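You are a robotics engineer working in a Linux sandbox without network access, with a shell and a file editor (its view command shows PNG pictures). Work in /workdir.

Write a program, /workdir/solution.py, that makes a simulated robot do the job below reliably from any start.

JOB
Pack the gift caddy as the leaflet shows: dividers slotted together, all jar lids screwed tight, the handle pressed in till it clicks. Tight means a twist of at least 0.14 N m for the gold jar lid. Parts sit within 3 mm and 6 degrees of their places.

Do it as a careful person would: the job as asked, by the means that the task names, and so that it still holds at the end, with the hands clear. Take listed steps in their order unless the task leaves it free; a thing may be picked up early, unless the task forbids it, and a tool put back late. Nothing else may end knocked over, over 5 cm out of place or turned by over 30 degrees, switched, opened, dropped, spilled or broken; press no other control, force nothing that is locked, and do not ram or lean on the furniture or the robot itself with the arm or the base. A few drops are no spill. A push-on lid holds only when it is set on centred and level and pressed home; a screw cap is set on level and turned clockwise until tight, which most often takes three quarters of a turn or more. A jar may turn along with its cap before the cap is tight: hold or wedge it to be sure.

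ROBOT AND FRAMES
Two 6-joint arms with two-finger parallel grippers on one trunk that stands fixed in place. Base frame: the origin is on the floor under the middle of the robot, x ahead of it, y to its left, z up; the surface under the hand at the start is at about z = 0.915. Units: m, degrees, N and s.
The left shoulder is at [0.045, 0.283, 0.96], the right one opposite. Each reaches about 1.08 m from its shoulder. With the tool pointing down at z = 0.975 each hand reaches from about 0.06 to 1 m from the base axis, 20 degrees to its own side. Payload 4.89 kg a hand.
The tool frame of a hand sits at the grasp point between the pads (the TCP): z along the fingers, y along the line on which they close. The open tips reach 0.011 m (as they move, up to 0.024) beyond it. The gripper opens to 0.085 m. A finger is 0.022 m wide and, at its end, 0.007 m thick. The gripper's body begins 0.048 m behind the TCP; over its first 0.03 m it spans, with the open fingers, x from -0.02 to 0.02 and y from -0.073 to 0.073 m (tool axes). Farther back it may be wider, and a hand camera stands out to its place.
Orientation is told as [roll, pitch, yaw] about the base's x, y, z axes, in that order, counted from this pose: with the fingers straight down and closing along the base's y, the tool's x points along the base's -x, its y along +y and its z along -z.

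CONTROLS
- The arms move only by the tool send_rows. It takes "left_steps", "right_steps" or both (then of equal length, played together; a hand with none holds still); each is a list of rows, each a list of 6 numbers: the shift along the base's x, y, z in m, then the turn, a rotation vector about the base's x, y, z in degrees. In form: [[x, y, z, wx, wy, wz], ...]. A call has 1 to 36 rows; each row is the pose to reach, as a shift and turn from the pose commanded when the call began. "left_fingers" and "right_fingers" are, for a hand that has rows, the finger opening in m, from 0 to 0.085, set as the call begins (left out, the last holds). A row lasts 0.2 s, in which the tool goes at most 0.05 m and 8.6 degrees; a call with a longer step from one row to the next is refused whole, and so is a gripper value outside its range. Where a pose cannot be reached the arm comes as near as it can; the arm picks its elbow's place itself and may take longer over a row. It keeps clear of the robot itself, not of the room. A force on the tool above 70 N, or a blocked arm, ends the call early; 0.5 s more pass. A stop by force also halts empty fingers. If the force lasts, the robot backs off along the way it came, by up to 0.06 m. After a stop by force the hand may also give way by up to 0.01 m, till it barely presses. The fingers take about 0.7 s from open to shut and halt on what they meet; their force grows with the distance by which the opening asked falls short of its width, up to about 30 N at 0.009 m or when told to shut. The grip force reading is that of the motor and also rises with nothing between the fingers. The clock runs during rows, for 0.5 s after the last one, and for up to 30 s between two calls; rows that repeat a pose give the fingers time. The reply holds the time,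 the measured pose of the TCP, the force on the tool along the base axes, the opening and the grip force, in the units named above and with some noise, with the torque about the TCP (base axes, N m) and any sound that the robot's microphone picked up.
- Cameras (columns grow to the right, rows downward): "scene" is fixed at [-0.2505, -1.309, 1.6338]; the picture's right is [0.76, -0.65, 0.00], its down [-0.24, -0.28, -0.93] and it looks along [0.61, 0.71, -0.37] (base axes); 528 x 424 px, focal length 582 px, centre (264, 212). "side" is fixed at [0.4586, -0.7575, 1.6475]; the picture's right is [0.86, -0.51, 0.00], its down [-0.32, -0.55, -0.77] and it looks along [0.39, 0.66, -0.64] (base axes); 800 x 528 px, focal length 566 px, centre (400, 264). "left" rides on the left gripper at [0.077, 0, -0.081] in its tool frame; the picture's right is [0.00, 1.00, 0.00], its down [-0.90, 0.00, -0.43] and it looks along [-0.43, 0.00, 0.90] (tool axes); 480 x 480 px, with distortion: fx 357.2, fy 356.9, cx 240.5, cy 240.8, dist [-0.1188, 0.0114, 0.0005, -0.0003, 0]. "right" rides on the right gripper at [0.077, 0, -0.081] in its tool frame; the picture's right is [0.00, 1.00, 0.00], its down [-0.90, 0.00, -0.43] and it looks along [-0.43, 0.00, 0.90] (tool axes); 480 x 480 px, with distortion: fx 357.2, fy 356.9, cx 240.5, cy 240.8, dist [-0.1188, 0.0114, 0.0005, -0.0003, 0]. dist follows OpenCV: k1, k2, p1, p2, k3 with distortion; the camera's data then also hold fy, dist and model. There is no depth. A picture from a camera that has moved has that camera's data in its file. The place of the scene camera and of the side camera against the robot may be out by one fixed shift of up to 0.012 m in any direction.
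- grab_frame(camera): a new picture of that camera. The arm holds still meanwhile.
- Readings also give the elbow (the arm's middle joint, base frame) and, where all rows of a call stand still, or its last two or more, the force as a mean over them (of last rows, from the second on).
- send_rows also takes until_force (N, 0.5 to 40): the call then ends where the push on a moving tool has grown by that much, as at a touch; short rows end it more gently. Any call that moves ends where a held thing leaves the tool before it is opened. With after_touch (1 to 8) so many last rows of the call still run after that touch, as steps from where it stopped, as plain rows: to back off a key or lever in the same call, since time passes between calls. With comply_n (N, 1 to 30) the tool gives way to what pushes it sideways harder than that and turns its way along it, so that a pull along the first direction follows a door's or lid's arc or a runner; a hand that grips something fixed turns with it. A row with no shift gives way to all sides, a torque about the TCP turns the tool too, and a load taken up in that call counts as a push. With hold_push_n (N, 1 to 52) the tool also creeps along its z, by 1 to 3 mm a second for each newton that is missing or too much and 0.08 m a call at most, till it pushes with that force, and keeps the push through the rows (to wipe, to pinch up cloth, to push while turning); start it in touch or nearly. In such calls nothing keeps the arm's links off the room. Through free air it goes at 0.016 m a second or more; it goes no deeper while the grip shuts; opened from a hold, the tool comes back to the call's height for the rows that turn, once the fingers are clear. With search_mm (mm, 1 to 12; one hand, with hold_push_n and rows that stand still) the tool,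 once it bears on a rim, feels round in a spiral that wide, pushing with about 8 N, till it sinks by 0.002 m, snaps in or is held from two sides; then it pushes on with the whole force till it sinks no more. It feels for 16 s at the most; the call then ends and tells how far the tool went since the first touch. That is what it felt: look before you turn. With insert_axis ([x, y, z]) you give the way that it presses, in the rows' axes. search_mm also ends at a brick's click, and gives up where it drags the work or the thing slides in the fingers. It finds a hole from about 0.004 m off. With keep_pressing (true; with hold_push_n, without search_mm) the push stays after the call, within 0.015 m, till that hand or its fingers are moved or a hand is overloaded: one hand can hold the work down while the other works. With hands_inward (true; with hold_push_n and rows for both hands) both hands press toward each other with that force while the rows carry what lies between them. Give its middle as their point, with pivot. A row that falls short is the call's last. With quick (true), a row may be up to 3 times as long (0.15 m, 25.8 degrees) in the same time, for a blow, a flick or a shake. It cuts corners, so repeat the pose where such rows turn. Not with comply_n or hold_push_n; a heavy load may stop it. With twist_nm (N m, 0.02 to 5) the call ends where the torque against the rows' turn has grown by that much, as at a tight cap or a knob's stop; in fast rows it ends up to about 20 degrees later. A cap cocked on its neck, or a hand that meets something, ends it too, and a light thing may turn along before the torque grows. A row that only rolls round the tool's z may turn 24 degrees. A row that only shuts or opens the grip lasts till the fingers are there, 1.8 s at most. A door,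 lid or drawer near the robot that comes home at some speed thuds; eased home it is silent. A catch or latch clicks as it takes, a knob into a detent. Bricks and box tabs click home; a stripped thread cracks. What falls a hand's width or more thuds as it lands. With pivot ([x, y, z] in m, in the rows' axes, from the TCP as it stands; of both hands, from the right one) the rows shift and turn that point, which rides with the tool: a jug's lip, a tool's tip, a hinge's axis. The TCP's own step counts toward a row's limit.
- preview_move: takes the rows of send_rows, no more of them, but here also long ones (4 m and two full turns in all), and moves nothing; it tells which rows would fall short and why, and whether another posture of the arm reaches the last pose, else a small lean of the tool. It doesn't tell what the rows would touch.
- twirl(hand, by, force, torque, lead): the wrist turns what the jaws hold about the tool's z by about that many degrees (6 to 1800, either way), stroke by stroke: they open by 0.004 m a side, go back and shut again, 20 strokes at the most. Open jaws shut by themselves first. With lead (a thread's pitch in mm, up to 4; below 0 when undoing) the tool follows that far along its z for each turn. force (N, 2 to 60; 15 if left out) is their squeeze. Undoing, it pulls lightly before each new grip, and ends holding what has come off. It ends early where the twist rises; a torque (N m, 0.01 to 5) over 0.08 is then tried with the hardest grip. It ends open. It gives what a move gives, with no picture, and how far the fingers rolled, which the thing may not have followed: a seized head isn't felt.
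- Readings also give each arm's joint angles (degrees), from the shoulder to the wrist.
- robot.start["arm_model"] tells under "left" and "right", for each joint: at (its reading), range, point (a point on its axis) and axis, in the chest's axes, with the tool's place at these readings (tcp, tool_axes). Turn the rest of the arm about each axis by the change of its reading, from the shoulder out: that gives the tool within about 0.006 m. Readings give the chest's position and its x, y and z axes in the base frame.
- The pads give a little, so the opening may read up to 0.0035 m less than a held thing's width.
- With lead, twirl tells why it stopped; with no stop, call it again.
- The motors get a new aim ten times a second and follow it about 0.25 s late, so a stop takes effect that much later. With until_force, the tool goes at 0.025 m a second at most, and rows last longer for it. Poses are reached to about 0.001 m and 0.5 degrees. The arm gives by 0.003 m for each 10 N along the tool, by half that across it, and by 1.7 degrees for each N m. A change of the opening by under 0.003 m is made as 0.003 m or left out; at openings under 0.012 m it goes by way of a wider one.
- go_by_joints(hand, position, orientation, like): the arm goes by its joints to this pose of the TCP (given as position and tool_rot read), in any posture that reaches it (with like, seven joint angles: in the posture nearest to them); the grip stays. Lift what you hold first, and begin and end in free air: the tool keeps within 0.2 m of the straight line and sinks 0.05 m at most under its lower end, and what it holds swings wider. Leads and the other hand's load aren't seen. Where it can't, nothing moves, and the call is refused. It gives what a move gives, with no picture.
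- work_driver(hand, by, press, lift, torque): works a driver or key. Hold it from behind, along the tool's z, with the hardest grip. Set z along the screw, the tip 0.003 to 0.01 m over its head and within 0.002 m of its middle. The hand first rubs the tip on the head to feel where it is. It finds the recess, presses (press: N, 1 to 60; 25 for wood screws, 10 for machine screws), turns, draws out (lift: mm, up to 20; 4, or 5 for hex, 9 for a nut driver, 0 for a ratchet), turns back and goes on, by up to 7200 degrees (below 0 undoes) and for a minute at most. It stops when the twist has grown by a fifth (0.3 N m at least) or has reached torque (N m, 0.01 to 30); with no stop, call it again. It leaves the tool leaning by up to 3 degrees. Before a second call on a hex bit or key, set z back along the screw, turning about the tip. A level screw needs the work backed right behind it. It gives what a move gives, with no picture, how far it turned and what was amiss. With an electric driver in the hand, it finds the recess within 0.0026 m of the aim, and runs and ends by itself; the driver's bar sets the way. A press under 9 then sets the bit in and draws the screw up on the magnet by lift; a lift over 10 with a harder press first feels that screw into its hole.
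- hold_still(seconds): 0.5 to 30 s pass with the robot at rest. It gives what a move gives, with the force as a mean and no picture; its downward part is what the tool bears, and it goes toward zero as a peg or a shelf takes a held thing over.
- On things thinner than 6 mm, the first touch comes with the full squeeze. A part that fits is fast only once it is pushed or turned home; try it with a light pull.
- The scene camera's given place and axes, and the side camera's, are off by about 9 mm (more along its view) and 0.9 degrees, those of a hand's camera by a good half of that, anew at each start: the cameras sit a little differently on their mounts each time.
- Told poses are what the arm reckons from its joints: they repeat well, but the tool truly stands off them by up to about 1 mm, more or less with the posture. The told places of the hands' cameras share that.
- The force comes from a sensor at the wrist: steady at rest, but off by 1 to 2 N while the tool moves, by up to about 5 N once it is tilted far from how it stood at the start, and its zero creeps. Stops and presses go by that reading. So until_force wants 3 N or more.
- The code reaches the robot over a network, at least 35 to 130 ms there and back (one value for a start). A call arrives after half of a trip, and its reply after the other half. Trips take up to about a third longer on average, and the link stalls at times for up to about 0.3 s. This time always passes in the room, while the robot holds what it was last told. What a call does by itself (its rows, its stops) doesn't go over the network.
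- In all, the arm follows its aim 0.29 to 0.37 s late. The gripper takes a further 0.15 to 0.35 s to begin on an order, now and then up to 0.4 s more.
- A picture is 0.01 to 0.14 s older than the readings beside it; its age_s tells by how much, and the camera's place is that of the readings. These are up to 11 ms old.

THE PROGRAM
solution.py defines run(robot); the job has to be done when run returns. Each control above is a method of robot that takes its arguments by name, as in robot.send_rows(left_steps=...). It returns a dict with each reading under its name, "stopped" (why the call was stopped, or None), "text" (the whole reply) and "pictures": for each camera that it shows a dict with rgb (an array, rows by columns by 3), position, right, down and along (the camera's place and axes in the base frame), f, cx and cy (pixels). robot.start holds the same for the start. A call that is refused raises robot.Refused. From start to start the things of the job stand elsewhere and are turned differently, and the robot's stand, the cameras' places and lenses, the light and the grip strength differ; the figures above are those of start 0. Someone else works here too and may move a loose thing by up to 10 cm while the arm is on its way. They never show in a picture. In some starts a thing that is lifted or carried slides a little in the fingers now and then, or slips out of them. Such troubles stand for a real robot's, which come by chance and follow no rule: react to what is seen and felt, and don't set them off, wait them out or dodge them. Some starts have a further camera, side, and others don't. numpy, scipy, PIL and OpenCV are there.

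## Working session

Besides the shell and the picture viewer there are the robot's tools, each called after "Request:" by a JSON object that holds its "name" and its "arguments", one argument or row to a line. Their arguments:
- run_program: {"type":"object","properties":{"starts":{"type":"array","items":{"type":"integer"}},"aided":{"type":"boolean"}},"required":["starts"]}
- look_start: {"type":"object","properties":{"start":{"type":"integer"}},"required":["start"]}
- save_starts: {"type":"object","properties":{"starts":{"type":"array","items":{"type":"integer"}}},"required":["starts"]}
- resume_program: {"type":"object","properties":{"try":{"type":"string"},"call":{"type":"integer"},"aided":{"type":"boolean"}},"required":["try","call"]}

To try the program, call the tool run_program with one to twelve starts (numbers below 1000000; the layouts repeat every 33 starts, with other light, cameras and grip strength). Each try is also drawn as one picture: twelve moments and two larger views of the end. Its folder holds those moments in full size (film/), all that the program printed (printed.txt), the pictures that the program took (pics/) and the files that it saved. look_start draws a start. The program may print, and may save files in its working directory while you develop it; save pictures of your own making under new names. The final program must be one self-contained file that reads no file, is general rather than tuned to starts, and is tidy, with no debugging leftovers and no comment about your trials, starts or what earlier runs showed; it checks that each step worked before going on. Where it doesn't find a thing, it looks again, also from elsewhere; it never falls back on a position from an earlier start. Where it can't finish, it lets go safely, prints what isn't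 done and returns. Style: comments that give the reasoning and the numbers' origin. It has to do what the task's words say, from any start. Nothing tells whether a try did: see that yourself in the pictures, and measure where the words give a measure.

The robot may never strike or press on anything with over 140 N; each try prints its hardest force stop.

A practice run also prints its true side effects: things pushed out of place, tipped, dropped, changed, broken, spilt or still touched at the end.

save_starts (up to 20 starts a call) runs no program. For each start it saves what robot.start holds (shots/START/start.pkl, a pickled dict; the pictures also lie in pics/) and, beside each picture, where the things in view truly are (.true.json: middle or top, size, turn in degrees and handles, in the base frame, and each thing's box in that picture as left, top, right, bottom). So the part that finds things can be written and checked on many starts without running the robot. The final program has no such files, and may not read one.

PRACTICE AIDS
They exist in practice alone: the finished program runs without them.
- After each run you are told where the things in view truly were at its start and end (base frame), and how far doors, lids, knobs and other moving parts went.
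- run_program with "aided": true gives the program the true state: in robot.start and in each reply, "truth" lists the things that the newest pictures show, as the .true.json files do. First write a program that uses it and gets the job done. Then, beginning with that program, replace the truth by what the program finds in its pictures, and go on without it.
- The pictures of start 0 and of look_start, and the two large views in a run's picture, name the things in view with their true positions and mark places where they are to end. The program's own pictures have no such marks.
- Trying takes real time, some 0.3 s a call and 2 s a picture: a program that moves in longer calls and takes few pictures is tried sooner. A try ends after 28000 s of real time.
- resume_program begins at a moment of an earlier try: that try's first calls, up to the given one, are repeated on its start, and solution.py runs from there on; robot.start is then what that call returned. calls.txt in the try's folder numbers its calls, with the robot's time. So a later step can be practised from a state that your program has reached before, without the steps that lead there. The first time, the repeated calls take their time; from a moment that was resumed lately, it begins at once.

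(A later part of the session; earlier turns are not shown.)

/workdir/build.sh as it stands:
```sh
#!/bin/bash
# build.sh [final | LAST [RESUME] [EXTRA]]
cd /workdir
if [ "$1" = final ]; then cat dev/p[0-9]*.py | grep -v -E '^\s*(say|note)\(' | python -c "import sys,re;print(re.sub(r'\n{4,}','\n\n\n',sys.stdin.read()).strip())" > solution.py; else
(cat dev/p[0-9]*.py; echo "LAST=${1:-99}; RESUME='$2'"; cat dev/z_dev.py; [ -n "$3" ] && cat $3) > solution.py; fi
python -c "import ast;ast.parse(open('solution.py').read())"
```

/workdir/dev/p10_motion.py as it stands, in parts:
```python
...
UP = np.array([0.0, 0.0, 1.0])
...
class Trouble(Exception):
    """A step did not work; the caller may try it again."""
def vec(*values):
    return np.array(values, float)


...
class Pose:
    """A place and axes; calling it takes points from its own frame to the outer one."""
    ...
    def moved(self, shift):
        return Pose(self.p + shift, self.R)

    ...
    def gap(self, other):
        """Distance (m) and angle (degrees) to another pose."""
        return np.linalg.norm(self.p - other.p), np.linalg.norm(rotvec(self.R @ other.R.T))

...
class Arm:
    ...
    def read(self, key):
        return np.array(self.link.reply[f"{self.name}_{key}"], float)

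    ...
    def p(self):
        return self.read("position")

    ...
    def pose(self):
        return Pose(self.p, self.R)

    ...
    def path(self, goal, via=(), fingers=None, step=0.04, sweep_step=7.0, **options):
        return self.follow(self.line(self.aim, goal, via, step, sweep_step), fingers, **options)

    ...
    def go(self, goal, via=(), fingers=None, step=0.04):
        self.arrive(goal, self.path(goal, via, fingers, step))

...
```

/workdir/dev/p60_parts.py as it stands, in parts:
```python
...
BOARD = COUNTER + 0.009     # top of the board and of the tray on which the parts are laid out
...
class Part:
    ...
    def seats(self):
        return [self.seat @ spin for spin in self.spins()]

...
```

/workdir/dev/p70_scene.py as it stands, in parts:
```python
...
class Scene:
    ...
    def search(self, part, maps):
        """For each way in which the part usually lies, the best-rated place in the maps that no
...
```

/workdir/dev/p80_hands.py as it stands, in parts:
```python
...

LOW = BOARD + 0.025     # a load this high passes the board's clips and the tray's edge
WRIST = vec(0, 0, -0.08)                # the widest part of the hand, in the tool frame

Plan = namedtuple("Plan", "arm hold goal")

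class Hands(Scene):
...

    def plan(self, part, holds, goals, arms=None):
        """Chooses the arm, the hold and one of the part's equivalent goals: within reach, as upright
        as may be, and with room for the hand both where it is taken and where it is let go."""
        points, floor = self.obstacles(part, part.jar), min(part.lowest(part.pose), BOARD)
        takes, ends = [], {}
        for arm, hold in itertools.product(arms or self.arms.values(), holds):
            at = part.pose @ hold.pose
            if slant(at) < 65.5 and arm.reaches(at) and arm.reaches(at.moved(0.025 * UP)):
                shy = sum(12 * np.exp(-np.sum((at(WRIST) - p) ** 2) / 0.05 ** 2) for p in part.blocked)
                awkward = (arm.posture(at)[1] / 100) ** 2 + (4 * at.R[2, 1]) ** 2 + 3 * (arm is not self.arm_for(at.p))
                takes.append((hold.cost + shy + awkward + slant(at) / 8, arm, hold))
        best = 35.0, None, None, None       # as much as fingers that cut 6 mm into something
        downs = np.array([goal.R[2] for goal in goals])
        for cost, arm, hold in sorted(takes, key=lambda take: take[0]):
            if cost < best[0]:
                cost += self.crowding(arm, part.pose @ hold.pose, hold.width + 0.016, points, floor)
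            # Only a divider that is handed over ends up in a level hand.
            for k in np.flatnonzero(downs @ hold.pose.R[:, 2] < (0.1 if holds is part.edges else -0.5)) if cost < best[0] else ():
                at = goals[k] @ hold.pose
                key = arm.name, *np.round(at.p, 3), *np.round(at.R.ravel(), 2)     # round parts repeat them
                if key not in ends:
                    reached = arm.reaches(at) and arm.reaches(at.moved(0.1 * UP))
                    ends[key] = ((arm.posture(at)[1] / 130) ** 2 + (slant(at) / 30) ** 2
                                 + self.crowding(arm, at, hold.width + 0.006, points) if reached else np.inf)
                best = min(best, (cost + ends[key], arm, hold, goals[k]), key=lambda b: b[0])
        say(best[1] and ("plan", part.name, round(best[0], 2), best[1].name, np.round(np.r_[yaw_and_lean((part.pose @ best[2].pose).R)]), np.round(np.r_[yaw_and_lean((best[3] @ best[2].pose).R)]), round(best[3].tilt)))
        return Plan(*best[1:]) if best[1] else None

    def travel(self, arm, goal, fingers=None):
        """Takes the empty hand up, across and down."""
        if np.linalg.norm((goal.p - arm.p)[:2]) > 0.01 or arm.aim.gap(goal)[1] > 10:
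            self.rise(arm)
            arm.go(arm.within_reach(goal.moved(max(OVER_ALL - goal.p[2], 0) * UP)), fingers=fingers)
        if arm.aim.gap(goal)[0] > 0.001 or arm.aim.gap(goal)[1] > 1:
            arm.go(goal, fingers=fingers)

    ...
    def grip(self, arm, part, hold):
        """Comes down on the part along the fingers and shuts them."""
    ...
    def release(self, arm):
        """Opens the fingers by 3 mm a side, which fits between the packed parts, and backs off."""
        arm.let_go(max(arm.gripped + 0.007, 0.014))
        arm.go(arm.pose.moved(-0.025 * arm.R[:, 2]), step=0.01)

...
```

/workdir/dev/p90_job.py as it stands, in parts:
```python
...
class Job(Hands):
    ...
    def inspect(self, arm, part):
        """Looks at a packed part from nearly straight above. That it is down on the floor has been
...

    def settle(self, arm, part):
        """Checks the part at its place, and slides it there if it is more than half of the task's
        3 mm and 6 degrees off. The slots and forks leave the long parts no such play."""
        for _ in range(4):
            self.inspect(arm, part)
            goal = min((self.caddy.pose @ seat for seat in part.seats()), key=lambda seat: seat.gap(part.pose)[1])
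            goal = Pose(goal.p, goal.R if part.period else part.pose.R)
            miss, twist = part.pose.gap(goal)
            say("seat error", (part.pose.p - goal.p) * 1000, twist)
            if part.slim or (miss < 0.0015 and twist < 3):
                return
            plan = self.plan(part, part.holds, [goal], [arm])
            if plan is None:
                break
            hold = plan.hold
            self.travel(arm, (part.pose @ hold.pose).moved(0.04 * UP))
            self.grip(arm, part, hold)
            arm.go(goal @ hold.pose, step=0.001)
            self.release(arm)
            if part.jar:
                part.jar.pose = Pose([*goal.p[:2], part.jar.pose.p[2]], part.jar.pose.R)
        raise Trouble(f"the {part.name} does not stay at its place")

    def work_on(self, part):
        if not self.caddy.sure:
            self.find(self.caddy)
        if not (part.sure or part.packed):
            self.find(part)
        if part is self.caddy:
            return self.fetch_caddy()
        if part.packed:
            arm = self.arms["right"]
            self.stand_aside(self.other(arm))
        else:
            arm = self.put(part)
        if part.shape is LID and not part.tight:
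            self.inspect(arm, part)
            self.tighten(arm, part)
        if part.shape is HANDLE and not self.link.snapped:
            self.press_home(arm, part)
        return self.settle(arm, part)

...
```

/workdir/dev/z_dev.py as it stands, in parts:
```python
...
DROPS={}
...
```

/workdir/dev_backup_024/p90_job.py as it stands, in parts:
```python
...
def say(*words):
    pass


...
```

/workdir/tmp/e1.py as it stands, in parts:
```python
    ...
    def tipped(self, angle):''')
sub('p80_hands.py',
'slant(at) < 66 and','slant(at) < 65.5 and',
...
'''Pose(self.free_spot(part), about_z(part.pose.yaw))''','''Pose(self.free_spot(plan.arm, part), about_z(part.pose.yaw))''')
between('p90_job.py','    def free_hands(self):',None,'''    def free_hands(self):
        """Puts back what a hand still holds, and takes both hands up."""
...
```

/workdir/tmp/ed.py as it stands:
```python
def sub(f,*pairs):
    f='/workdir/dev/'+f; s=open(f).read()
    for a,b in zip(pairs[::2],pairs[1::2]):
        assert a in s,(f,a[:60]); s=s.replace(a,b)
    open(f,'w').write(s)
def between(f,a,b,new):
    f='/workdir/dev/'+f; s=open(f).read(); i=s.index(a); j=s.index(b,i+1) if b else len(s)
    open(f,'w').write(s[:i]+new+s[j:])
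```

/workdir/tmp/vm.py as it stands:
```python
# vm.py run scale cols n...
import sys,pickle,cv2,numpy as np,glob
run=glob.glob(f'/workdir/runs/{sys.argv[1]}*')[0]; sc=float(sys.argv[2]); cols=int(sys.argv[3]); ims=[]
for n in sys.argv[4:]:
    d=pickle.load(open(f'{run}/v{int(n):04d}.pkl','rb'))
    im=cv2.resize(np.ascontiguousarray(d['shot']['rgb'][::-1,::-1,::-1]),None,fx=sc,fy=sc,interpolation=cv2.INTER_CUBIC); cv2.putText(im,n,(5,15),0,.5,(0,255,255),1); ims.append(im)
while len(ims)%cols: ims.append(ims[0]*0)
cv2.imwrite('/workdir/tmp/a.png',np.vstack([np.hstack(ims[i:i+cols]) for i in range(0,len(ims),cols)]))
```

View /workdir/tmp/a.png

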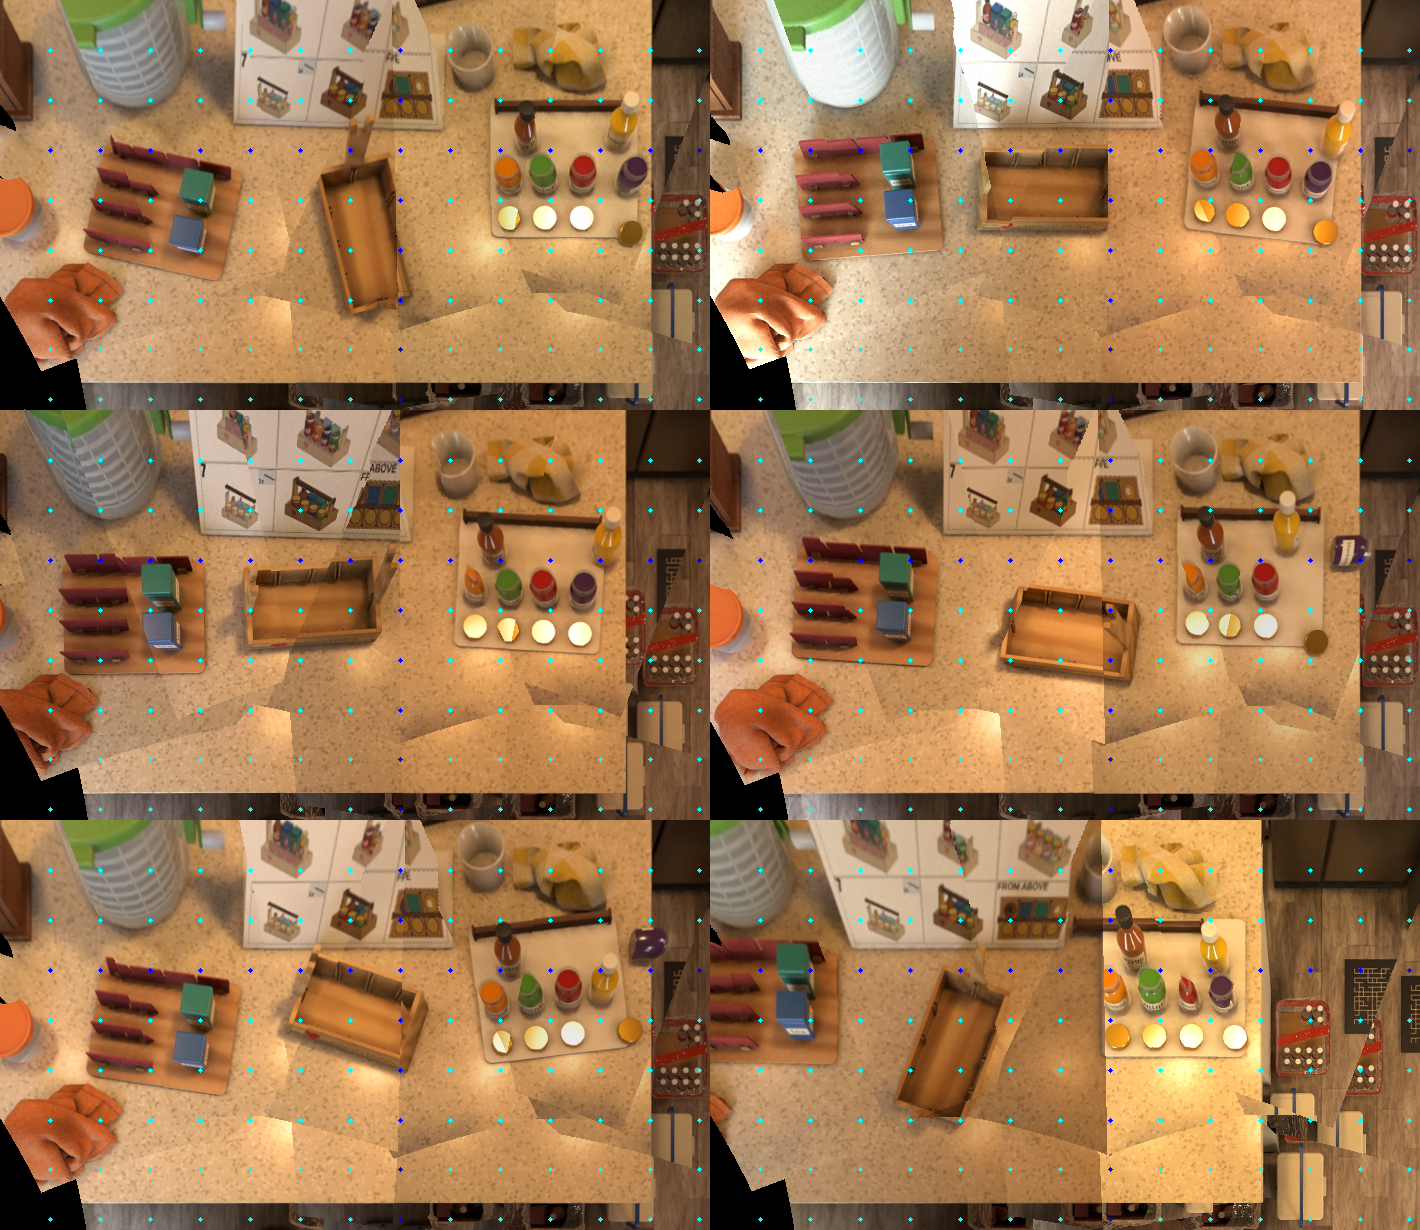

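```bash
cd /workdir; python - <<'E'
import re,glob,os,numpy as np
for run in sorted(glob.glob('runs/0[12]*')):
    if not os.path.exists(run+'/log.txt') or not os.path.exists(run+'/replies.txt'): continue
    log=open(run+'/log.txt').read().splitlines(); rep=open(run+'/replies.txt').read()
    B={int(m.group(1)):m.group(2) for m in re.finditer(r'^#(\d+) (.*?)(?=^#\d+ |\Z)',rep,re.S|re.M)}
    for i,l in enumerate(log):
        m=re.match(r'#(\d+) .*the (.*) slipped out',l)
        if not m: continue
        n=int(m.group(1)); name=m.group(2)
        g=[x for x in log[:i] if ' grip '+name in x]
        if not g: continue
        gn=int(g[-1].split()[0][1:]); h='left' if 'left_' in B[n].split('\n')[0] else 'right'
        P=lambda k:np.array(eval(re.search(h+r'_position: (\[.*?\])',B[k]).group(1)))
        st=re.search(r'stopped in row \d+',B[n]); w=re.search(h+r'_width: (\S+)',B[n]).group(1)
        nxt=[x for x in log[i+1:i+60] if re.match(r'#\d+ +'+name+' r=',x)][:1]
        snd=[x.split('heard:')[1] for x in log[max(i-3,0):i+3] if 'heard' in x]
        print(run[5:],name,'calls',n-gn,st and st.group(0)[11:],'d',np.round((P(n)-P(gn))*1000),'at',np.round(P(n),2),'w',w,snd,'->',nxt[0].split('r=')[1][:52] if nxt else None)
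E
```

```text
018_start4 short divider 1 calls 1 row 36 d [ -93. -443.   90.] at [0.66 0.24 1.06] w 0.0 [] -> 0.53 [0.6455 0.2696 0.9151] 54.0 t0.4 err [-0.6 -0.3
018_start4 short divider 2 calls 1 row 6 d [-0.  0. 30.] at [0.69 0.67 1.  ] w 0.0 [] -> 0.44 [0.6999 0.6359 0.9232] 98.8 t0.3 err [-0.2 -0.1
020_start10 tea tin calls 1 row 11 d [ -41. -101.   30.] at [0.72 0.32 1.03] w 0.0353 [] -> 0.42 [0.7475 0.3872 0.924 ] -2.4 t0.0 err [ 0.5  0.2
020_start4 short divider 2 calls 2 row 8 d [ -99. -508.  140.] at [0.65 0.17 1.11] w 0.0 [' thud'] -> 0.87 [0.6232 0.2028 0.9165] -159.7 t90.0 err [-1.1  
022_start0 honey calls 2 row 6 d [-5. 12. 46.] at [ 0.91 -0.39  1.07] w 0.0115 [] -> 0.62 [ 0.9165 -0.3999  0.924 ] 0.0 t0.0 err [-0.5 -0
022_start18 cocoa tin calls 2 row 19 d [-100. -312.   25.] at [0.7  0.08 1.03] w 0.0353 [] -> 0.34 [0.7079 0.1669 0.9222] 2.7 t32.9 err [-3.3  0.7
022_start18 tea tin calls 2 row 22 d [ -29. -375.   25.] at [0.7  0.03 1.03] w 0.0353 [] -> 0.52 [0.6986 0.1073 0.9275] 27.1 t37.0 err [ 0.3  0.
026_start102 blueberry jar calls 2 row 6 d [-14.  51.  25.] at [ 0.81 -0.35  1.03] w 0.0274 [' crash'] -> 0.00 [ 0.8719 -0.2059  0.952 ] 155.8 t105.7 
026_start105 apricot jar calls 2 row 5 d [-31.  34.  25.] at [ 0.8  -0.12  1.03] w 0.0281 [] -> 0.30 [ 0.8303 -0.152   0.924 ] 11.0 t0.0 
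```

```bash
cd /workdir; cat tmp/rp.py | head -20; python tmp/rp.py 026_start100 49 63 left | cut -c1-170; cd tmp; python vm.py 026_start100 0.8 3 49 63 87
```

```text
# rp.py run a b hand : short table of replies
import sys,re,glob
run=glob.glob(f'/workdir/runs/{sys.argv[1]}*')[0]; a,b=int(sys.argv[2]),int(sys.argv[3]); h=sys.argv[4]
for blk in open(run+'/replies.txt').read().split('\n#'):
    n=int(blk.lstrip('#').split()[0])
    if a<=n<=b and 'grab_frame' not in blk.split('\n')[0]:
        g=lambda k:(re.search(h+'_'+k+r'[^:]*: (.*)',blk) or [0,''])[1].replace(' ','')
        print(blk.split('\n')[0].replace("'",'').replace('send_rows ','').replace(h+'_','')[:95],'|',g('position'),g('tool_rot'),'F',g('wrist_force'),'T',g('ft_torque'),g('width'))
50 {steps: 2, fingers: 0.022600000000000002} | [0.732,0.1402,1.0655] [0.1,-0.1,13.9] F [0.4,-0.7,1.0] T [0.1,0.05,0.01] 0.0225
51 {steps: 6, until_force: 5} | [0.7321,0.1401,0.9881] [0.1,-0.1,13.9] F [0.4,-0.2,0.4] T [0.03,0.05,0.0] 0.0225
52 {steps: 9, until_force: 4.0} | [0.7322,0.1398,0.9627] [0.1,-0.1,13.9] F [0.6,-0.9,0.5] T [0.14,0.08,0.01] 0.0225
53 {steps: 2, fingers: 0.0} | [0.7322,0.1399,0.9628] [0.1,-0.1,13.9] F [0.1,-1.0,0.5] T [0.19,-0.07,0.02] 0.0067
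54 {steps: 4} | [0.732,0.1402,0.9828] [0.3,-0.1,13.8] F [-0.5,-0.4,-2.6] T [0.24,-0.1,-0.02] 0.0067
55 {steps: 10} | [0.5988,0.0988,0.983] [0.1,0.1,13.8] F [0.7,-0.2,-2.1] T [0.22,0.07,-0.02] 0.0067
56 {steps: 20} | [0.6487,-0.0008,0.9818] [-0.1,0.1,-89.8] F [0.5,-0.7,-2.3] T [0.0,-0.08,-0.01] 0.0067
57 {steps: 15, until_force: 6} | [0.6488,-0.0002,0.9628] [-0.3,0.1,-89.8] F [-0.5,-2.8,3.1] T [-0.01,-0.08,-0.01] 0.0067
58 {steps: 2, fingers: 0.014} | [0.6488,0.0,0.9628] [-0.3,0.1,-89.7] F [0.0,-0.3,0.6] T [0.05,-0.01,0.01] 0.0145
59 {steps: 5} | [0.6486,0.0,0.9855] [-0.3,0.1,-89.7] F [0.4,-1.0,-0.3] T [0.13,0.05,0.0] 0.0145
60 {steps: 2} | [0.6485,0.0003,0.9878] [-0.3,0.1,-89.7] F [0.7,-0.4,0.0] T [0.05,0.11,-0.02] 0.0145
61 {steps: 5} | [0.6483,0.0002,1.0901] [-0.3,0.1,-89.7] F [0.2,-0.8,0.2] T [0.1,0.04,-0.03] 0.0145
62 {right_steps: 17, right_fingers: 0.085} | [0.6484,0.0002,1.09] [-0.3,0.1,-89.7] F [0.5,-1.2,0.2] T [0.17,0.07,-0.01] 0.0145
```

View /workdir/tmp/a.png

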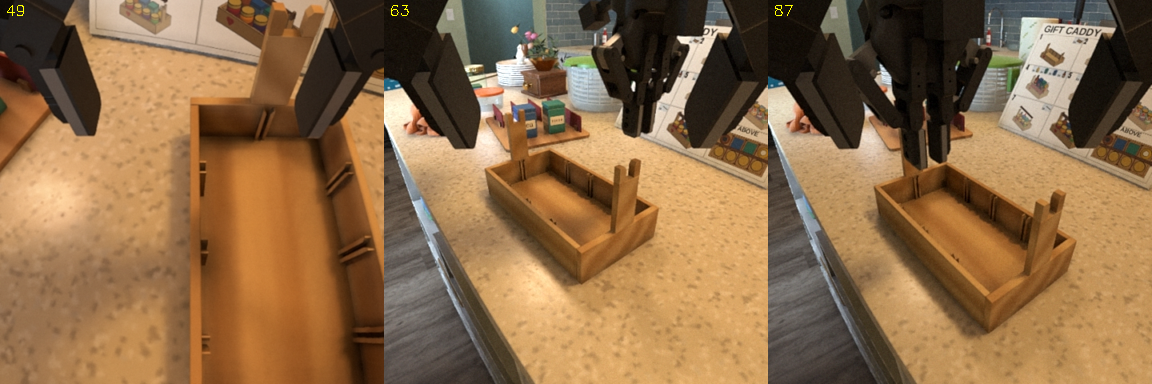

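```bash
cd /workdir/tmp; cat > e2.py <<'E'
from ed import *
between('p90_job.py','    def settle(self, arm, part):','    def work_on(self, part):','''    def settle(self, arm, part):
        """Checks the part at its place. The picture is good to about 0.7 mm, so from 1.8 of the
        task's 3 mm on, the part is slid back; where the fingers have to squeeze past other parts
        for that, only from 2.7 mm on. The slots and forks leave the long parts no such play."""
        for slides in range(5):
            self.inspect(arm, part)
            goal = min((self.caddy.pose @ seat for seat in part.seats()), key=lambda seat: seat.gap(part.pose)[1])
            goal = Pose(goal.p, goal.R if part.period else part.pose.R)
            miss, twist = part.pose.gap(goal)
            say("seat error", (part.pose.p - goal.p) * 1000, twist)
            if part.slim or (miss < 0.0018 and twist < 3.5):
                return
            within = miss < 0.0027 and twist < 5.4
            plan = slides < 4 and self.plan(part, part.holds, [goal], [arm], 6 if within else TIGHT)
            if not plan and within:
                return
            if not plan:
                raise Trouble(f"the {part.name} does not stay at its place")
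            self.travel(arm, (part.pose @ plan.hold.pose).moved(0.04 * UP))
            self.grip(arm, part, plan.hold)
            arm.go(goal @ plan.hold.pose, step=0.001)
            self.release(arm)
            if part.jar:
                part.jar.pose = Pose([*goal.p[:2], part.jar.pose.p[2]], part.jar.pose.R)

''')
sub('p80_hands.py','def plan(self, part, holds, goals, arms=None):','def plan(self, part, holds, goals, arms=None, limit=TIGHT):',
"best = 35.0, None, None, None       # as much as fingers that cut 6 mm into something","best = limit, None, None, None",
'''WRIST = vec(0, 0, -0.08)                # the widest part of the hand, in the tool frame
''','''WRIST = vec(0, 0, -0.08)    # the widest part of the hand, in the tool frame
TIGHT = 35.0                # the cost of a plan whose fingers have to push something 6 mm aside
''','''LOW = BOARD + 0.025     # a load''','''LOW = BOARD + 0.025         # a load''',
'''        as may be, and with room for the hand both where it is taken and where it is let go."""''',
'''        as may be, and with room for the hand both where it is taken and where it is let go.
        Gives None if that costs more than the limit."""''')
E
python e2.py; cd ..; cat > dev/x9.py <<'E'
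MAXT=12; MAXP=5
DROPS.update({'lid 1':[-1],'lid 2':[-3],'lid 3':[0.5],'lid 4':[-6],'handle':[-3]})
E
./build.sh 99 "" dev/x9.py
```

```text
(no output)
```

Request:
{"name": "run_program", "arguments": {
  "starts": [111],
  "aided": true
}}

```text
start 111: the program ran to its end; ended at 2789 s after 1226 calls; force stops 0; side effects: none; picture: runs/027_start111/film.png
truly, at the start (base frame, m): pine gift caddy middle [0.779, 0.195, 0.983], turned -62.0 degrees; long card divider middle [0.901, 0.597, 0.945], turned -84.0 degrees; short card divider middle [0.834, 0.66, 0.945], turned -84.0 degrees; short card divider middle [0.779, 0.654, 0.945], turned -84.0 degrees; short card divider middle [0.725, 0.649, 0.945], turned -84.0 degrees; strawberry jam jar middle [0.831, -0.239, 0.957], turned -81.0 degrees; apricot jam jar middle [0.81, -0.1, 0.957], turned -81.0 degrees; blueberry jam jar middle [0.849, -0.336, 0.957], turned -89.0 degrees; mint jelly jar middle [0.821, -0.17, 0.957], turned -81.0 degrees; maple syrup bottle middle [0.89, -0.123, 0.97], turned -81.0 degrees; blue tea tin middle [0.777, 0.508, 0.962], turned -84.0 degrees; teal cocoa tin middle [0.853, 0.516, 0.962], turned -84.0 degrees; honey bottle middle [0.931, -0.293, 0.97], turned 20.0 degrees; gold jar lid middle [0.739, -0.112, 0.93], turned -81.0 degrees; gold jar lid middle [0.749, -0.181, 0.93], turned -81.0 degrees; gold jar lid middle [0.76, -0.25, 0.93], turned -81.0 degrees
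truly, at the end (base frame, m): pine gift caddy middle [0.586, 0.029, 0.983], turned 90.0 degrees; long card divider middle [0.586, 0.029, 0.944], turned 90.0 degrees; short card divider middle [0.586, 0.029, 0.944], turned 180.0 degrees; short card divider middle [0.586, -0.031, 0.944], turned -180.0 degrees; short card divider middle [0.586, 0.089, 0.944], turned -180.0 degrees; strawberry jam jar middle [0.617, -0.062, 0.956], turned -50.0 degrees; apricot jam jar middle [0.617, -0.001, 0.956], turned -62.0 degrees; blueberry jam jar middle [0.617, 0.06, 0.956], turned -52.0 degrees; mint jelly jar middle [0.616, 0.12, 0.956], turned -122.0 degrees; maple syrup bottle middle [0.554, -0.062, 0.969], turned -101.0 degrees; blue tea tin middle [0.556, -0.001, 0.961], turned 180.0 degrees; teal cocoa tin middle [0.556, 0.058, 0.961], turned -90.0 degrees; honey bottle middle [0.557, 0.119, 0.969], turned 59.0 degrees; gold jar lid middle [0.657, -0.257, 0.921], turned 108.0 degrees; gold jar lid middle [0.617, -0.062, 0.988], turned -30.0 degrees; gold jar lid middle [0.759, -0.249, 0.93], turned -80.0 degrees
tr(w)+'\n'); _L.flush(); raise RuntimeError('too many troubles')
                                                               ^^^^^^^^^^^^^^^^^^^^^^^^^^^^^^^^^^^^^^^
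RuntimeError: too many troubles
```

```bash
cd /workdir; sed -n '/==== step 14 /,$p' runs/027_start111/log.txt | grep -v -e rivals -e 'side caddy' -e 'own caddy' -e 'force on the tool ch' -e ' caddy r=' | cut -c1-135 | head -130; grep -E 'TROUBLE' runs/027_start111/log.txt | head -3
```

```text
#341 ==== step 14 t 819.4000 cpu 71
#341 plan lid 1 0.0900 right [-20.   0.   0.  -0.] [30.  0.  0. -0.] 0
#344 hover lid 1 r=0.73 [ 0.7497 -0.1808  0.924 ] -0.0 t0.0 err [0.7 0.2 0.3] 81.0 tilt 0
#348 grip lid 1 0.0462 t 835.0000
#352 TROUBLE Trouble('the lid 1 was dropped (test) at 31/32') t 847.4000
#361  lid 1 r=0.43 [ 0.6163 -0.0648  0.9874] 31.4 t11.8 err [-0.3 -1.7  5.6] 62.4 tilt 0
#387  lid 1 r=0.84 [ 0.7605 -0.2498  0.924 ] -0.1 t0.0 err [0.5 0.2 0.3] 80.9 tilt 0
#387  lid 2 r=0.81 [ 0.7389 -0.1116  0.924 ] 0.0 t0.0 err [-0.1  0.4  0.3] 81.0 tilt 0
#387  lid 3 r=0.80 [ 0.7706 -0.3456  0.924 ] 0.0 t0.0 err [ 10.6 -95.6   0.3] 81.0 tilt 0
#387  lid 4 r=0.23 [0.9728 0.0998 0.9179] 178.5 t9.5 err [233.8 210.7  -5.9] -100.5 tilt 0
#387  handle r=0.73 [ 0.9909 -0.2046  0.924 ] 102.1 t0.0 
#387 plan lid 1 0.0100 right [-0.  0.  0. -0.] [30. -0. -0.  0.] 0
#390 hover lid 1 r=0.53 [ 0.7606 -0.2499  0.924 ] -0.1 t0.0 err [0.6 0.1 0.3] 80.9 tilt 0
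#394 grip lid 1 0.0459 t 935.9000
#398 held lid 1 r=0.64 [-0.  -0.5 -1.4]
#398 held lid 1 r=0.64 [ 0.6166 -0.0629  1.0042] 29.8 t0.2 err [-0.4  0.2 -0.5] 80.8 tilt 0
#401 down [ 0.1743 -0.159  14.6859] [-0.6 -0.1  1.6]
#404 down [ 1.0743  0.741  14.9859] [-0.6 -0.5  1.2]
#407 down [-1.5257 -0.159  14.7859] [-0.8 -0.1  0.7]
#410 down [-0.9257  1.041  14.8859] [-0.9 -0.3  0.8]
#413 down [ 0.8743 -1.659  14.6859] [-0.4 -1.  -0.3]
#417 held lid 1 r=0.66 [ 0.1 -0.8 -0.8]
#417 held lid 1 r=0.66 [ 0.6164 -0.0626  1.0051] 29.8 t0.2 err [ 0.4 -0.6 23.4] 60.8 tilt 0
#420 down [ 0.0142  0.1815 14.8834] [-0.8 -1.3  0.8]
#423 down [ 1.5142  0.9815 14.6834] [-1.5 -0.4  0.2]
#426 down [-0.8858 -1.3185 14.5834] [-0.4 -0.3 -0.5]
#429 down [-0.9858  2.0815 14.4834] [-0.1 -0.4  0.8]
#432 down [ 0.8142 -1.7185 14.6834] [-1.1 -0.8  1.1]
#436 held lid 1 r=0.67 [ 0.2 -0.4 -1.1]
#436 held lid 1 r=0.67 [ 0.6167 -0.0626  1.0055] 30.3 t0.4 err [ 0.7 -0.6 23.8] 61.3 tilt 0
#439 down [-0.0279  0.0656 14.6258] [-0.5 -0.9  1.3]
#442 down [ 1.6721  0.7656 14.5258] [-0.9  0.6  0.8]
#445 down [-1.1279 -0.6344 14.8258] [-1.5  0.   0.7]
#448 down [-0.8279  0.8656 14.3258] [-0.6 -1.  -0.1]
#451 down [ 0.1721 -0.7344 14.5258] [-0.2 -1.1  1.2]
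#452 TROUBLE Trouble('the lid 1 does not go down to its place') t 1011.5000
#465  lid 1 r=0.86 [ 0.761  -0.2498  0.924 ] -0.0 t0.0 err [-0.   0.2  0.3] 80.0 tilt 0
#465 plan lid 1 0.0100 right [-0.  0.  0. -0.] [30. -0.  0.  0.] 0
#468 hover lid 1 r=0.50 [ 0.7612 -0.25    0.924 ] 0.0 t0.0 err [0.2 0.  0.3] 80.0 tilt 0
#472 grip lid 1 0.0459 t 1057.3000
#476 held lid 1 r=0.63 [ 0.6 -0.6 -1.7]
#476 held lid 1 r=0.63 [ 0.6165 -0.0626  1.0049] 29.8 t0.1 err [ 0.4  0.4 -0.8] 80.8 tilt 0
#479 down [ 0.0953 -0.1574 14.5997] [-0.7 -1.4  0.4]
#482 down [ 0.9953  0.2426 14.6997] [-0.6 -0.7  0.6]
#485 down [-0.9047 -0.4574 14.6997] [-0.1 -0.7  0.4]
#488 down [-0.7047  1.7426 14.6997] [-0.3 -0.8  0.7]
#491 down [ 0.6953 -2.1574 14.4997] [-0.2 -0.7  0.4]
#495 held lid 1 r=0.63 [ 0.6 -0.7 -1.2]
#495 held lid 1 r=0.63 [ 0.6154 -0.0615  1.0053] 30.3 t0.3 err [ 0.4  0.5 -0.4] 80.3 tilt 0
#498 down [ 0.1251  0.2719 14.7211] [-0.7 -0.8  1.1]
#501 down [ 1.6251  0.7719 14.7211] [-1.1 -0.7  0.8]
#504 down [-1.2749 -0.6281 14.6211] [-0.5 -0.7  0.9]
#507 down [-0.9749  1.3719 14.9211] [-0.7 -1.   1. ]
#510 down [ 1.0251 -1.3281 14.6211] [-1.3 -1.2  1.1]
#514 held lid 1 r=0.63 [ 0.6 -0.6 -1.3]
#514 held lid 1 r=0.63 [ 0.6162 -0.0626  1.005 ] 29.8 t0.0 err [ 0.2 -0.6 23.3] 60.8 tilt 0
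#517 down [-0.3219 -0.3285 14.4094] [-0.9 -1.5  0.3]
#520 down [ 1.5781  0.7715 14.6094] [-0.5 -1.4  0.8]
#523 down [-1.1219 -0.8285 14.5094] [-1.4 -0.9  0.6]
#526 down [-0.9219  1.6715 14.5094] [-1.1 -1.3  0.6]
#529 down [ 1.2781 -0.7285 14.4094] [-0.4 -1.2  0.8]
#530 TROUBLE Trouble('the lid 1 does not go down to its place') t 1133.1000
#543  lid 1 r=0.83 [ 0.76   -0.2502  0.924 ] -0.0 t0.0 err [ 0.  -0.2  0.3] 81.0 tilt 0
#543 plan lid 1 0.0100 right [-0.  0.  0. -0.] [30. -0. -0.  0.] 0
#546 hover lid 1 r=0.61 [ 0.76  -0.25   0.924] -0.0 t0.0 err [0.  0.  0.3] 81.0 tilt 0
#550 grip lid 1 0.0459 t 1178.8000
#554 held lid 1 r=0.64 [ 0.6 -0.8 -1.1]
#554 held lid 1 r=0.64 [ 0.6168 -0.0621  1.0051] 29.6 t0.1 err [ 0.7 -0.1 23.4] 60.6 tilt 0
#557 down [-0.1962 -0.2093 14.4796] [-1.1 -1.   1. ]
#560 down [ 1.7038  0.8907 14.6796] [-1.1 -1.9  1. ]
#563 down [-1.0962 -0.3093 14.3796] [-1.1 -0.8  0.7]
#566 down [-0.5962  0.9907 14.3796] [-0.1 -1.1  0.3]
#569 down [ 0.4038 -1.2093 14.3796] [-1.6 -0.8 -0.6]
#573 held lid 1 r=0.63 [ 0.2 -0.7 -1.5]
#573 held lid 1 r=0.63 [ 0.6161 -0.063   1.005 ] 30.1 t0.1 err [ 0.1 -0.  -0.7] 81.1 tilt 0
#576 down [ 0.4065 -0.0785 14.533 ] [-0.7 -1.   1.1]
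#579 down [ 1.2065  1.5215 14.133 ] [-1.  -1.1  0.2]
#582 down [-0.8935 -1.3785 14.333 ] [-0.6 -1.   1.5]
#585 down [-0.6935  1.3215 14.233 ] [-0.9 -1.3  1.1]
#588 down [ 0.2065 -1.7785 14.133 ] [-1.1 -0.7  1.4]
#592 held lid 1 r=0.63 [ 0.  -0.7 -1.4]
#592 held lid 1 r=0.63 [ 0.6165 -0.0623  1.0054] 30.1 t0.1 err [ 0.5 -0.3 23.7] 61.1 tilt 0
#595 down [ 0.3794  0.1592 14.1825] [-1.3 -0.9  0.8]
#598 down [ 1.6794  0.6592 13.9825] [-1.  -0.9  1.1]
#601 down [-1.3206 -0.3408 14.1825] [-0.9 -0.5  0.9]
#604 down [-0.7206  1.0592 14.0825] [-0.7 -0.9  1.2]
#607 down [ 0.5794 -0.9408 14.0825] [-1.4 -1.1  0.8]
#608 TROUBLE Trouble('the lid 1 does not go down to its place') t 1254.4000
#621  lid 1 r=0.86 [ 0.7606 -0.2498  0.924 ] -179.8 t0.0 err [0.6 0.2 0.3] -98.8 tilt 0
#621 plan lid 1 0.0100 right [ 0.  0.  0. -0.] [30. -0.  0.  0.] 0
#624 hover lid 1 r=0.63 [ 0.7606 -0.2493  0.924 ] -179.8 t0.0 err [0.6 0.7 0.3] -98.8 tilt 0
#628 grip lid 1 0.0459 t 1300.5000
#632 held lid 1 r=0.61 [ 0.4 -0.2 -1.6]
#632 held lid 1 r=0.61 [ 0.6162 -0.0623  1.0052] -149.8 t0.2 err [ 0.3 -0.3 23.5] -118.8 tilt 0
#635 down [-0.3173  0.2134 14.6296] [-1.6 -0.4  0.7]
#638 down [-0.9173 -0.9866 14.8296] [-0.7 -1.7  0.7]
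#641 down [ 1.5827  1.2134 14.8296] [-2.2 -0.4  1.9]
#644 down [ 0.4827 -1.2866 14.9296] [-1.5 -1.5  1.3]
#647 down [-0.8173  1.5134 14.6296] [-1.5 -0.7  1.5]
#651 held lid 1 r=0.63 [ 0.8 -1.  -0.9]
#651 held lid 1 r=0.63 [ 0.6161 -0.0632  1.0052] -150.4 t0.2 err [ 0.2 -0.2 -0.5] -99.4 tilt 0
#654 down [-0.2171 -0.4141 14.7787] [-1.4 -1.7  1. ]
#657 down [-1.2171 -0.6141 14.7787] [-1.  -1.   2.3]
#660 down [ 1.2829  0.8859 14.8787] [-1.1 -0.9  0.8]
#663 down [ 0.7829 -0.5141 14.8787] [-1.1 -1.6  0.4]
#666 down [-1.0171  1.0859 14.7787] [-0.9 -1.   0.5]
#670 held lid 1 r=0.63 [ 1.1 -0.8 -1.1]
#670 held lid 1 r=0.63 [ 0.6162 -0.0625  1.0056] -150.3 t0.4 err [-0.9 -0.5 23.9] -120.3 tilt 0
#673 down [-0.0354  0.2501 14.6729] [-1.9 -0.5  0.7]
#676 down [-1.3354 -0.6499 14.6729] [-0.1 -0.8  0.4]
#679 down [ 1.3646  0.4501 14.6729] [-1.  -1.2  1.1]
#682 down [ 0.8646 -0.9499 14.7729] [-1.1 -0.7  0.8]
#685 down [-0.5354  1.7501 14.6729] [-1.5 -1.2  1. ]
#686 TROUBLE Trouble('the lid 1 does not go down to its place') t 1376.0000
#699  lid 1 r=0.85 [ 0.7597 -0.2494  0.924 ] -179.8 t0.0 err [ 0.7 -0.4  0.3] -98.8 tilt 0
#699 plan lid 1 0.0100 right [ 0.  0.  0. -0.] [30. -0.  0.  0.] 0
#702 hover lid 1 r=0.56 [ 0.7595 -0.2491  0.924 ] -179.8 t0.0 err [ 0.5 -0.1  0.3] -98.8 tilt 0
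#706 grip lid 1 0.0459 t 1422.0000
#710 held lid 1 r=0.67 [ 0.3 -0.7 -1.2]
#710 held lid 1 r=0.67 [ 0.6169 -0.0628  1.0049] -150.1 t0.2 err [-0.   0.2  0.2] -99.1 tilt 0
#713 down [-0.3719  0.509  14.5661] [-0.9 -1.5  1.1]
#716 down [-1.7719 -1.291  14.6661] [-1.1 -0.6  0.8]
#719 down [ 1.8281  1.209  14.8661] [-1.5 -0.9  0.4]
#722 down [ 0.9281 -1.391  14.8661] [-1.4 -0.7  0.1]
#725 down [-1.2719  1.109  14.9661] [ 0.  -0.9  0.5]
#729 held lid 1 r=0.68 [ 0.2 -0.7 -1.1]
#729 held lid 1 r=0.68 [ 0.6165 -0.0616  1.0047] -150.1 t0.1 err [-0.5  0.4 23. ] -120.1 tilt 0
#732 down [-0.232  -0.2333 14.8494] [-1.1 -1.3  0.9]
#735 down [-1.232  -0.7333 14.6494] [-0.1 -1.   0.9]
#738 down [ 1.768   0.4667 14.5494] [-1.  -1.7  1. ]
#68 TROUBLE Trouble('the way to the long divider is blocked') t 155.9000
#274 TROUBLE Trouble('the apricot jar could not be gripped') t 668.7000
#352 TROUBLE Trouble('the lid 1 was dropped (test) at 31/32') t 847.4000
```

```bash
cd /workdir; grep -v 'force on the tool ch' runs/027_start111/log.txt | awk -F'[# ]' '($2>=62 && $2<=82) || ($2>=266 && $2<=286) || $2==361' | grep -v -e 'side caddy' -e 'own caddy' | cut -c1-200; python tmp/rp.py 027_start111 65 69 left | cut -c1-170; grep -E 'TROUBLE|SKIP|step' runs/027_start111/log.txt | tail -12 | cut -c1-120; cd tmp; python vm.py 027_start111 0.9 3 357 359 361
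```

```text
#63 placed caddy r=0.65 [0.5854 0.0289 0.9165] 89.9 t0.0 err [ 0.4 -0.1  0.8] -0.1 tilt 0
#63 ==== step 2 t 146.5000 cpu 36
#63 plan long divider 0.8200 left [96.  0. -0.  0.] [-90.   0.  -0.   0.] 0
#66 hover long divider r=0.83 [0.9012 0.5956 0.924 ] 95.9 t0.0 err [ 0.2 -1.4 -0. ] -0.1 tilt 0
#68 TROUBLE Trouble('the way to the long divider is blocked') t 155.9000
#77 rivals [(0.48, 0, 253), (0.48, 0, 253), (0.48, 0, 254), (0.48, 0, 253), (0.28, 25, 40), (0.29, 154, 43), (0.23, 132, 75)]
#77  long divider r=0.48 [0.901  0.5957 0.924 ] -84.1 t0.0 err [ 0.  -1.3 -0. ] -0.1 tilt 0
#77 plan long divider 5.9300 left [96.  8.  1. -0.] [-90.  -8.   0.   0.] 0
#80 hover long divider r=0.83 [0.901  0.5956 0.924 ] -84.2 t0.0 err [-0.  -1.4 -0. ] -0.2 tilt 0
#266 packed strawberry jar r=0.46 [ 0.6167 -0.0624  0.9248] 29.9 t0.0 err [ 0.7 -0.5 -1.7] 80.9 tilt 0
#266 seat error [-0.0708 -0.8447  0.    ] 0.0000
#266 ==== step 11 t 648.3000 cpu 58
#266 plan apricot jar 0.0000 right [10. -0.  0.  0.] [30.  0. -0.  0.] 0
#269 hover apricot jar r=0.50 [ 0.8106 -0.1     0.924 ] 0.7 t0.1 err [ 0.5 -0.  -3.5] 81.7 tilt 0
#273 grip apricot jar 0.0274 t 667.2000
#274 TROUBLE Trouble('the apricot jar could not be gripped') t 668.7000
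#282 rivals [(0.47, 0, 97), (0.47, 0, 93), (0.32, 145, 33), (0.47, 0, 95), (0.38, 146, 23), (0.48, 0, 95), (0.3, 138, 14)]
#282  apricot jar r=0.47 [ 0.8628 -0.1266  0.924 ] -0.0 t0.0 err [ 0.8  0.4 -3.5] 82.0 tilt 0
#282 plan apricot jar 0.0000 right [10.  0. -0.  0.] [30.  0. -0.  0.] 0
#284 hover apricot jar r=0.46 [ 0.8627 -0.1266  0.9241] 0.7 t0.0 err [ 0.7  0.4 -3.4] 82.7 tilt 0
#361 rivals [(0.03, 0, -31), (0.04, 180, -28), (0.29, 160, 39), (0.31, 21, 33), (0.29, 162, 38), (0.39, 23, 44), (0.41, 12, 45), (0.29, 140, 41), (0.02, 180, -48), (0.04, 0, -17), (0.38, 21, -99), (0.
#361 rivals [(0.43, 12, 48), (0.83, 0, -99), (0.47, 180, -99)]
#361  lid 1 r=0.43 [ 0.6163 -0.0648  0.9874] 31.4 t11.8 err [-0.3 -1.7  5.6] 62.4 tilt 0
65 {steps: 2, fingers: 0.085} | [0.8996,0.595,1.0712] [-6.0,-0.7,96.1] F [-0.4,0.9,-0.3] T [-0.11,-0.04,-0.01] 0.0851
67 {steps: 2, fingers: 0.019} | [0.9007,0.5944,1.0764] [-6.8,-0.8,95.9] F [1.9,-0.5,8.3] T [0.02,-0.18,-0.07] 0.02
68 {steps: 6, until_force: 5} | [0.9005,0.5949,1.0747] [-6.2,-0.7,95.9] F [-0.4,1.0,-0.6] T [-0.12,-0.05,-0.02] 0.0192
69 {steps: 2, fingers: 0.026199999999999998} | [0.8997,0.5952,1.0756] [-5.2,-0.4,95.8] F [-0.2,0.1,-0.5] T [0.0,-0.01,0.0] 0.0263
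#770 ==== step 15 t 1514.5000 cpu 110
#782 TROUBLE Trouble('the lid 2 was dropped (test) at 14/17') t 1543.2000
#851 TROUBLE Trouble('there is no room to take the lid 2') t 1751.0000
#917 TROUBLE Trouble('there is no room to take the lid 2') t 1941.7000
#983 TROUBLE Trouble('there is no room to take the lid 2') t 2139.9000
#1051 TROUBLE Trouble('there is no room to take the lid 2') t 2344.3000
#1118 TROUBLE Trouble('there is no room to take the lid 2') t 2545.9000
#1118 ==== step 16 t 2545.9000 cpu 373
#1129 TROUBLE Trouble('the lid 3 was dropped (test) at 16/32') t 2581.4000
#1200 ==== step 17 t 2754.2000 cpu 377
ABORT ('TROUBLE', "Trouble('the lid 4 is not to be found')", 't', 2788.9)
    say("TROUBLE", repr(trouble), "t", self.link.reply["t"])
```

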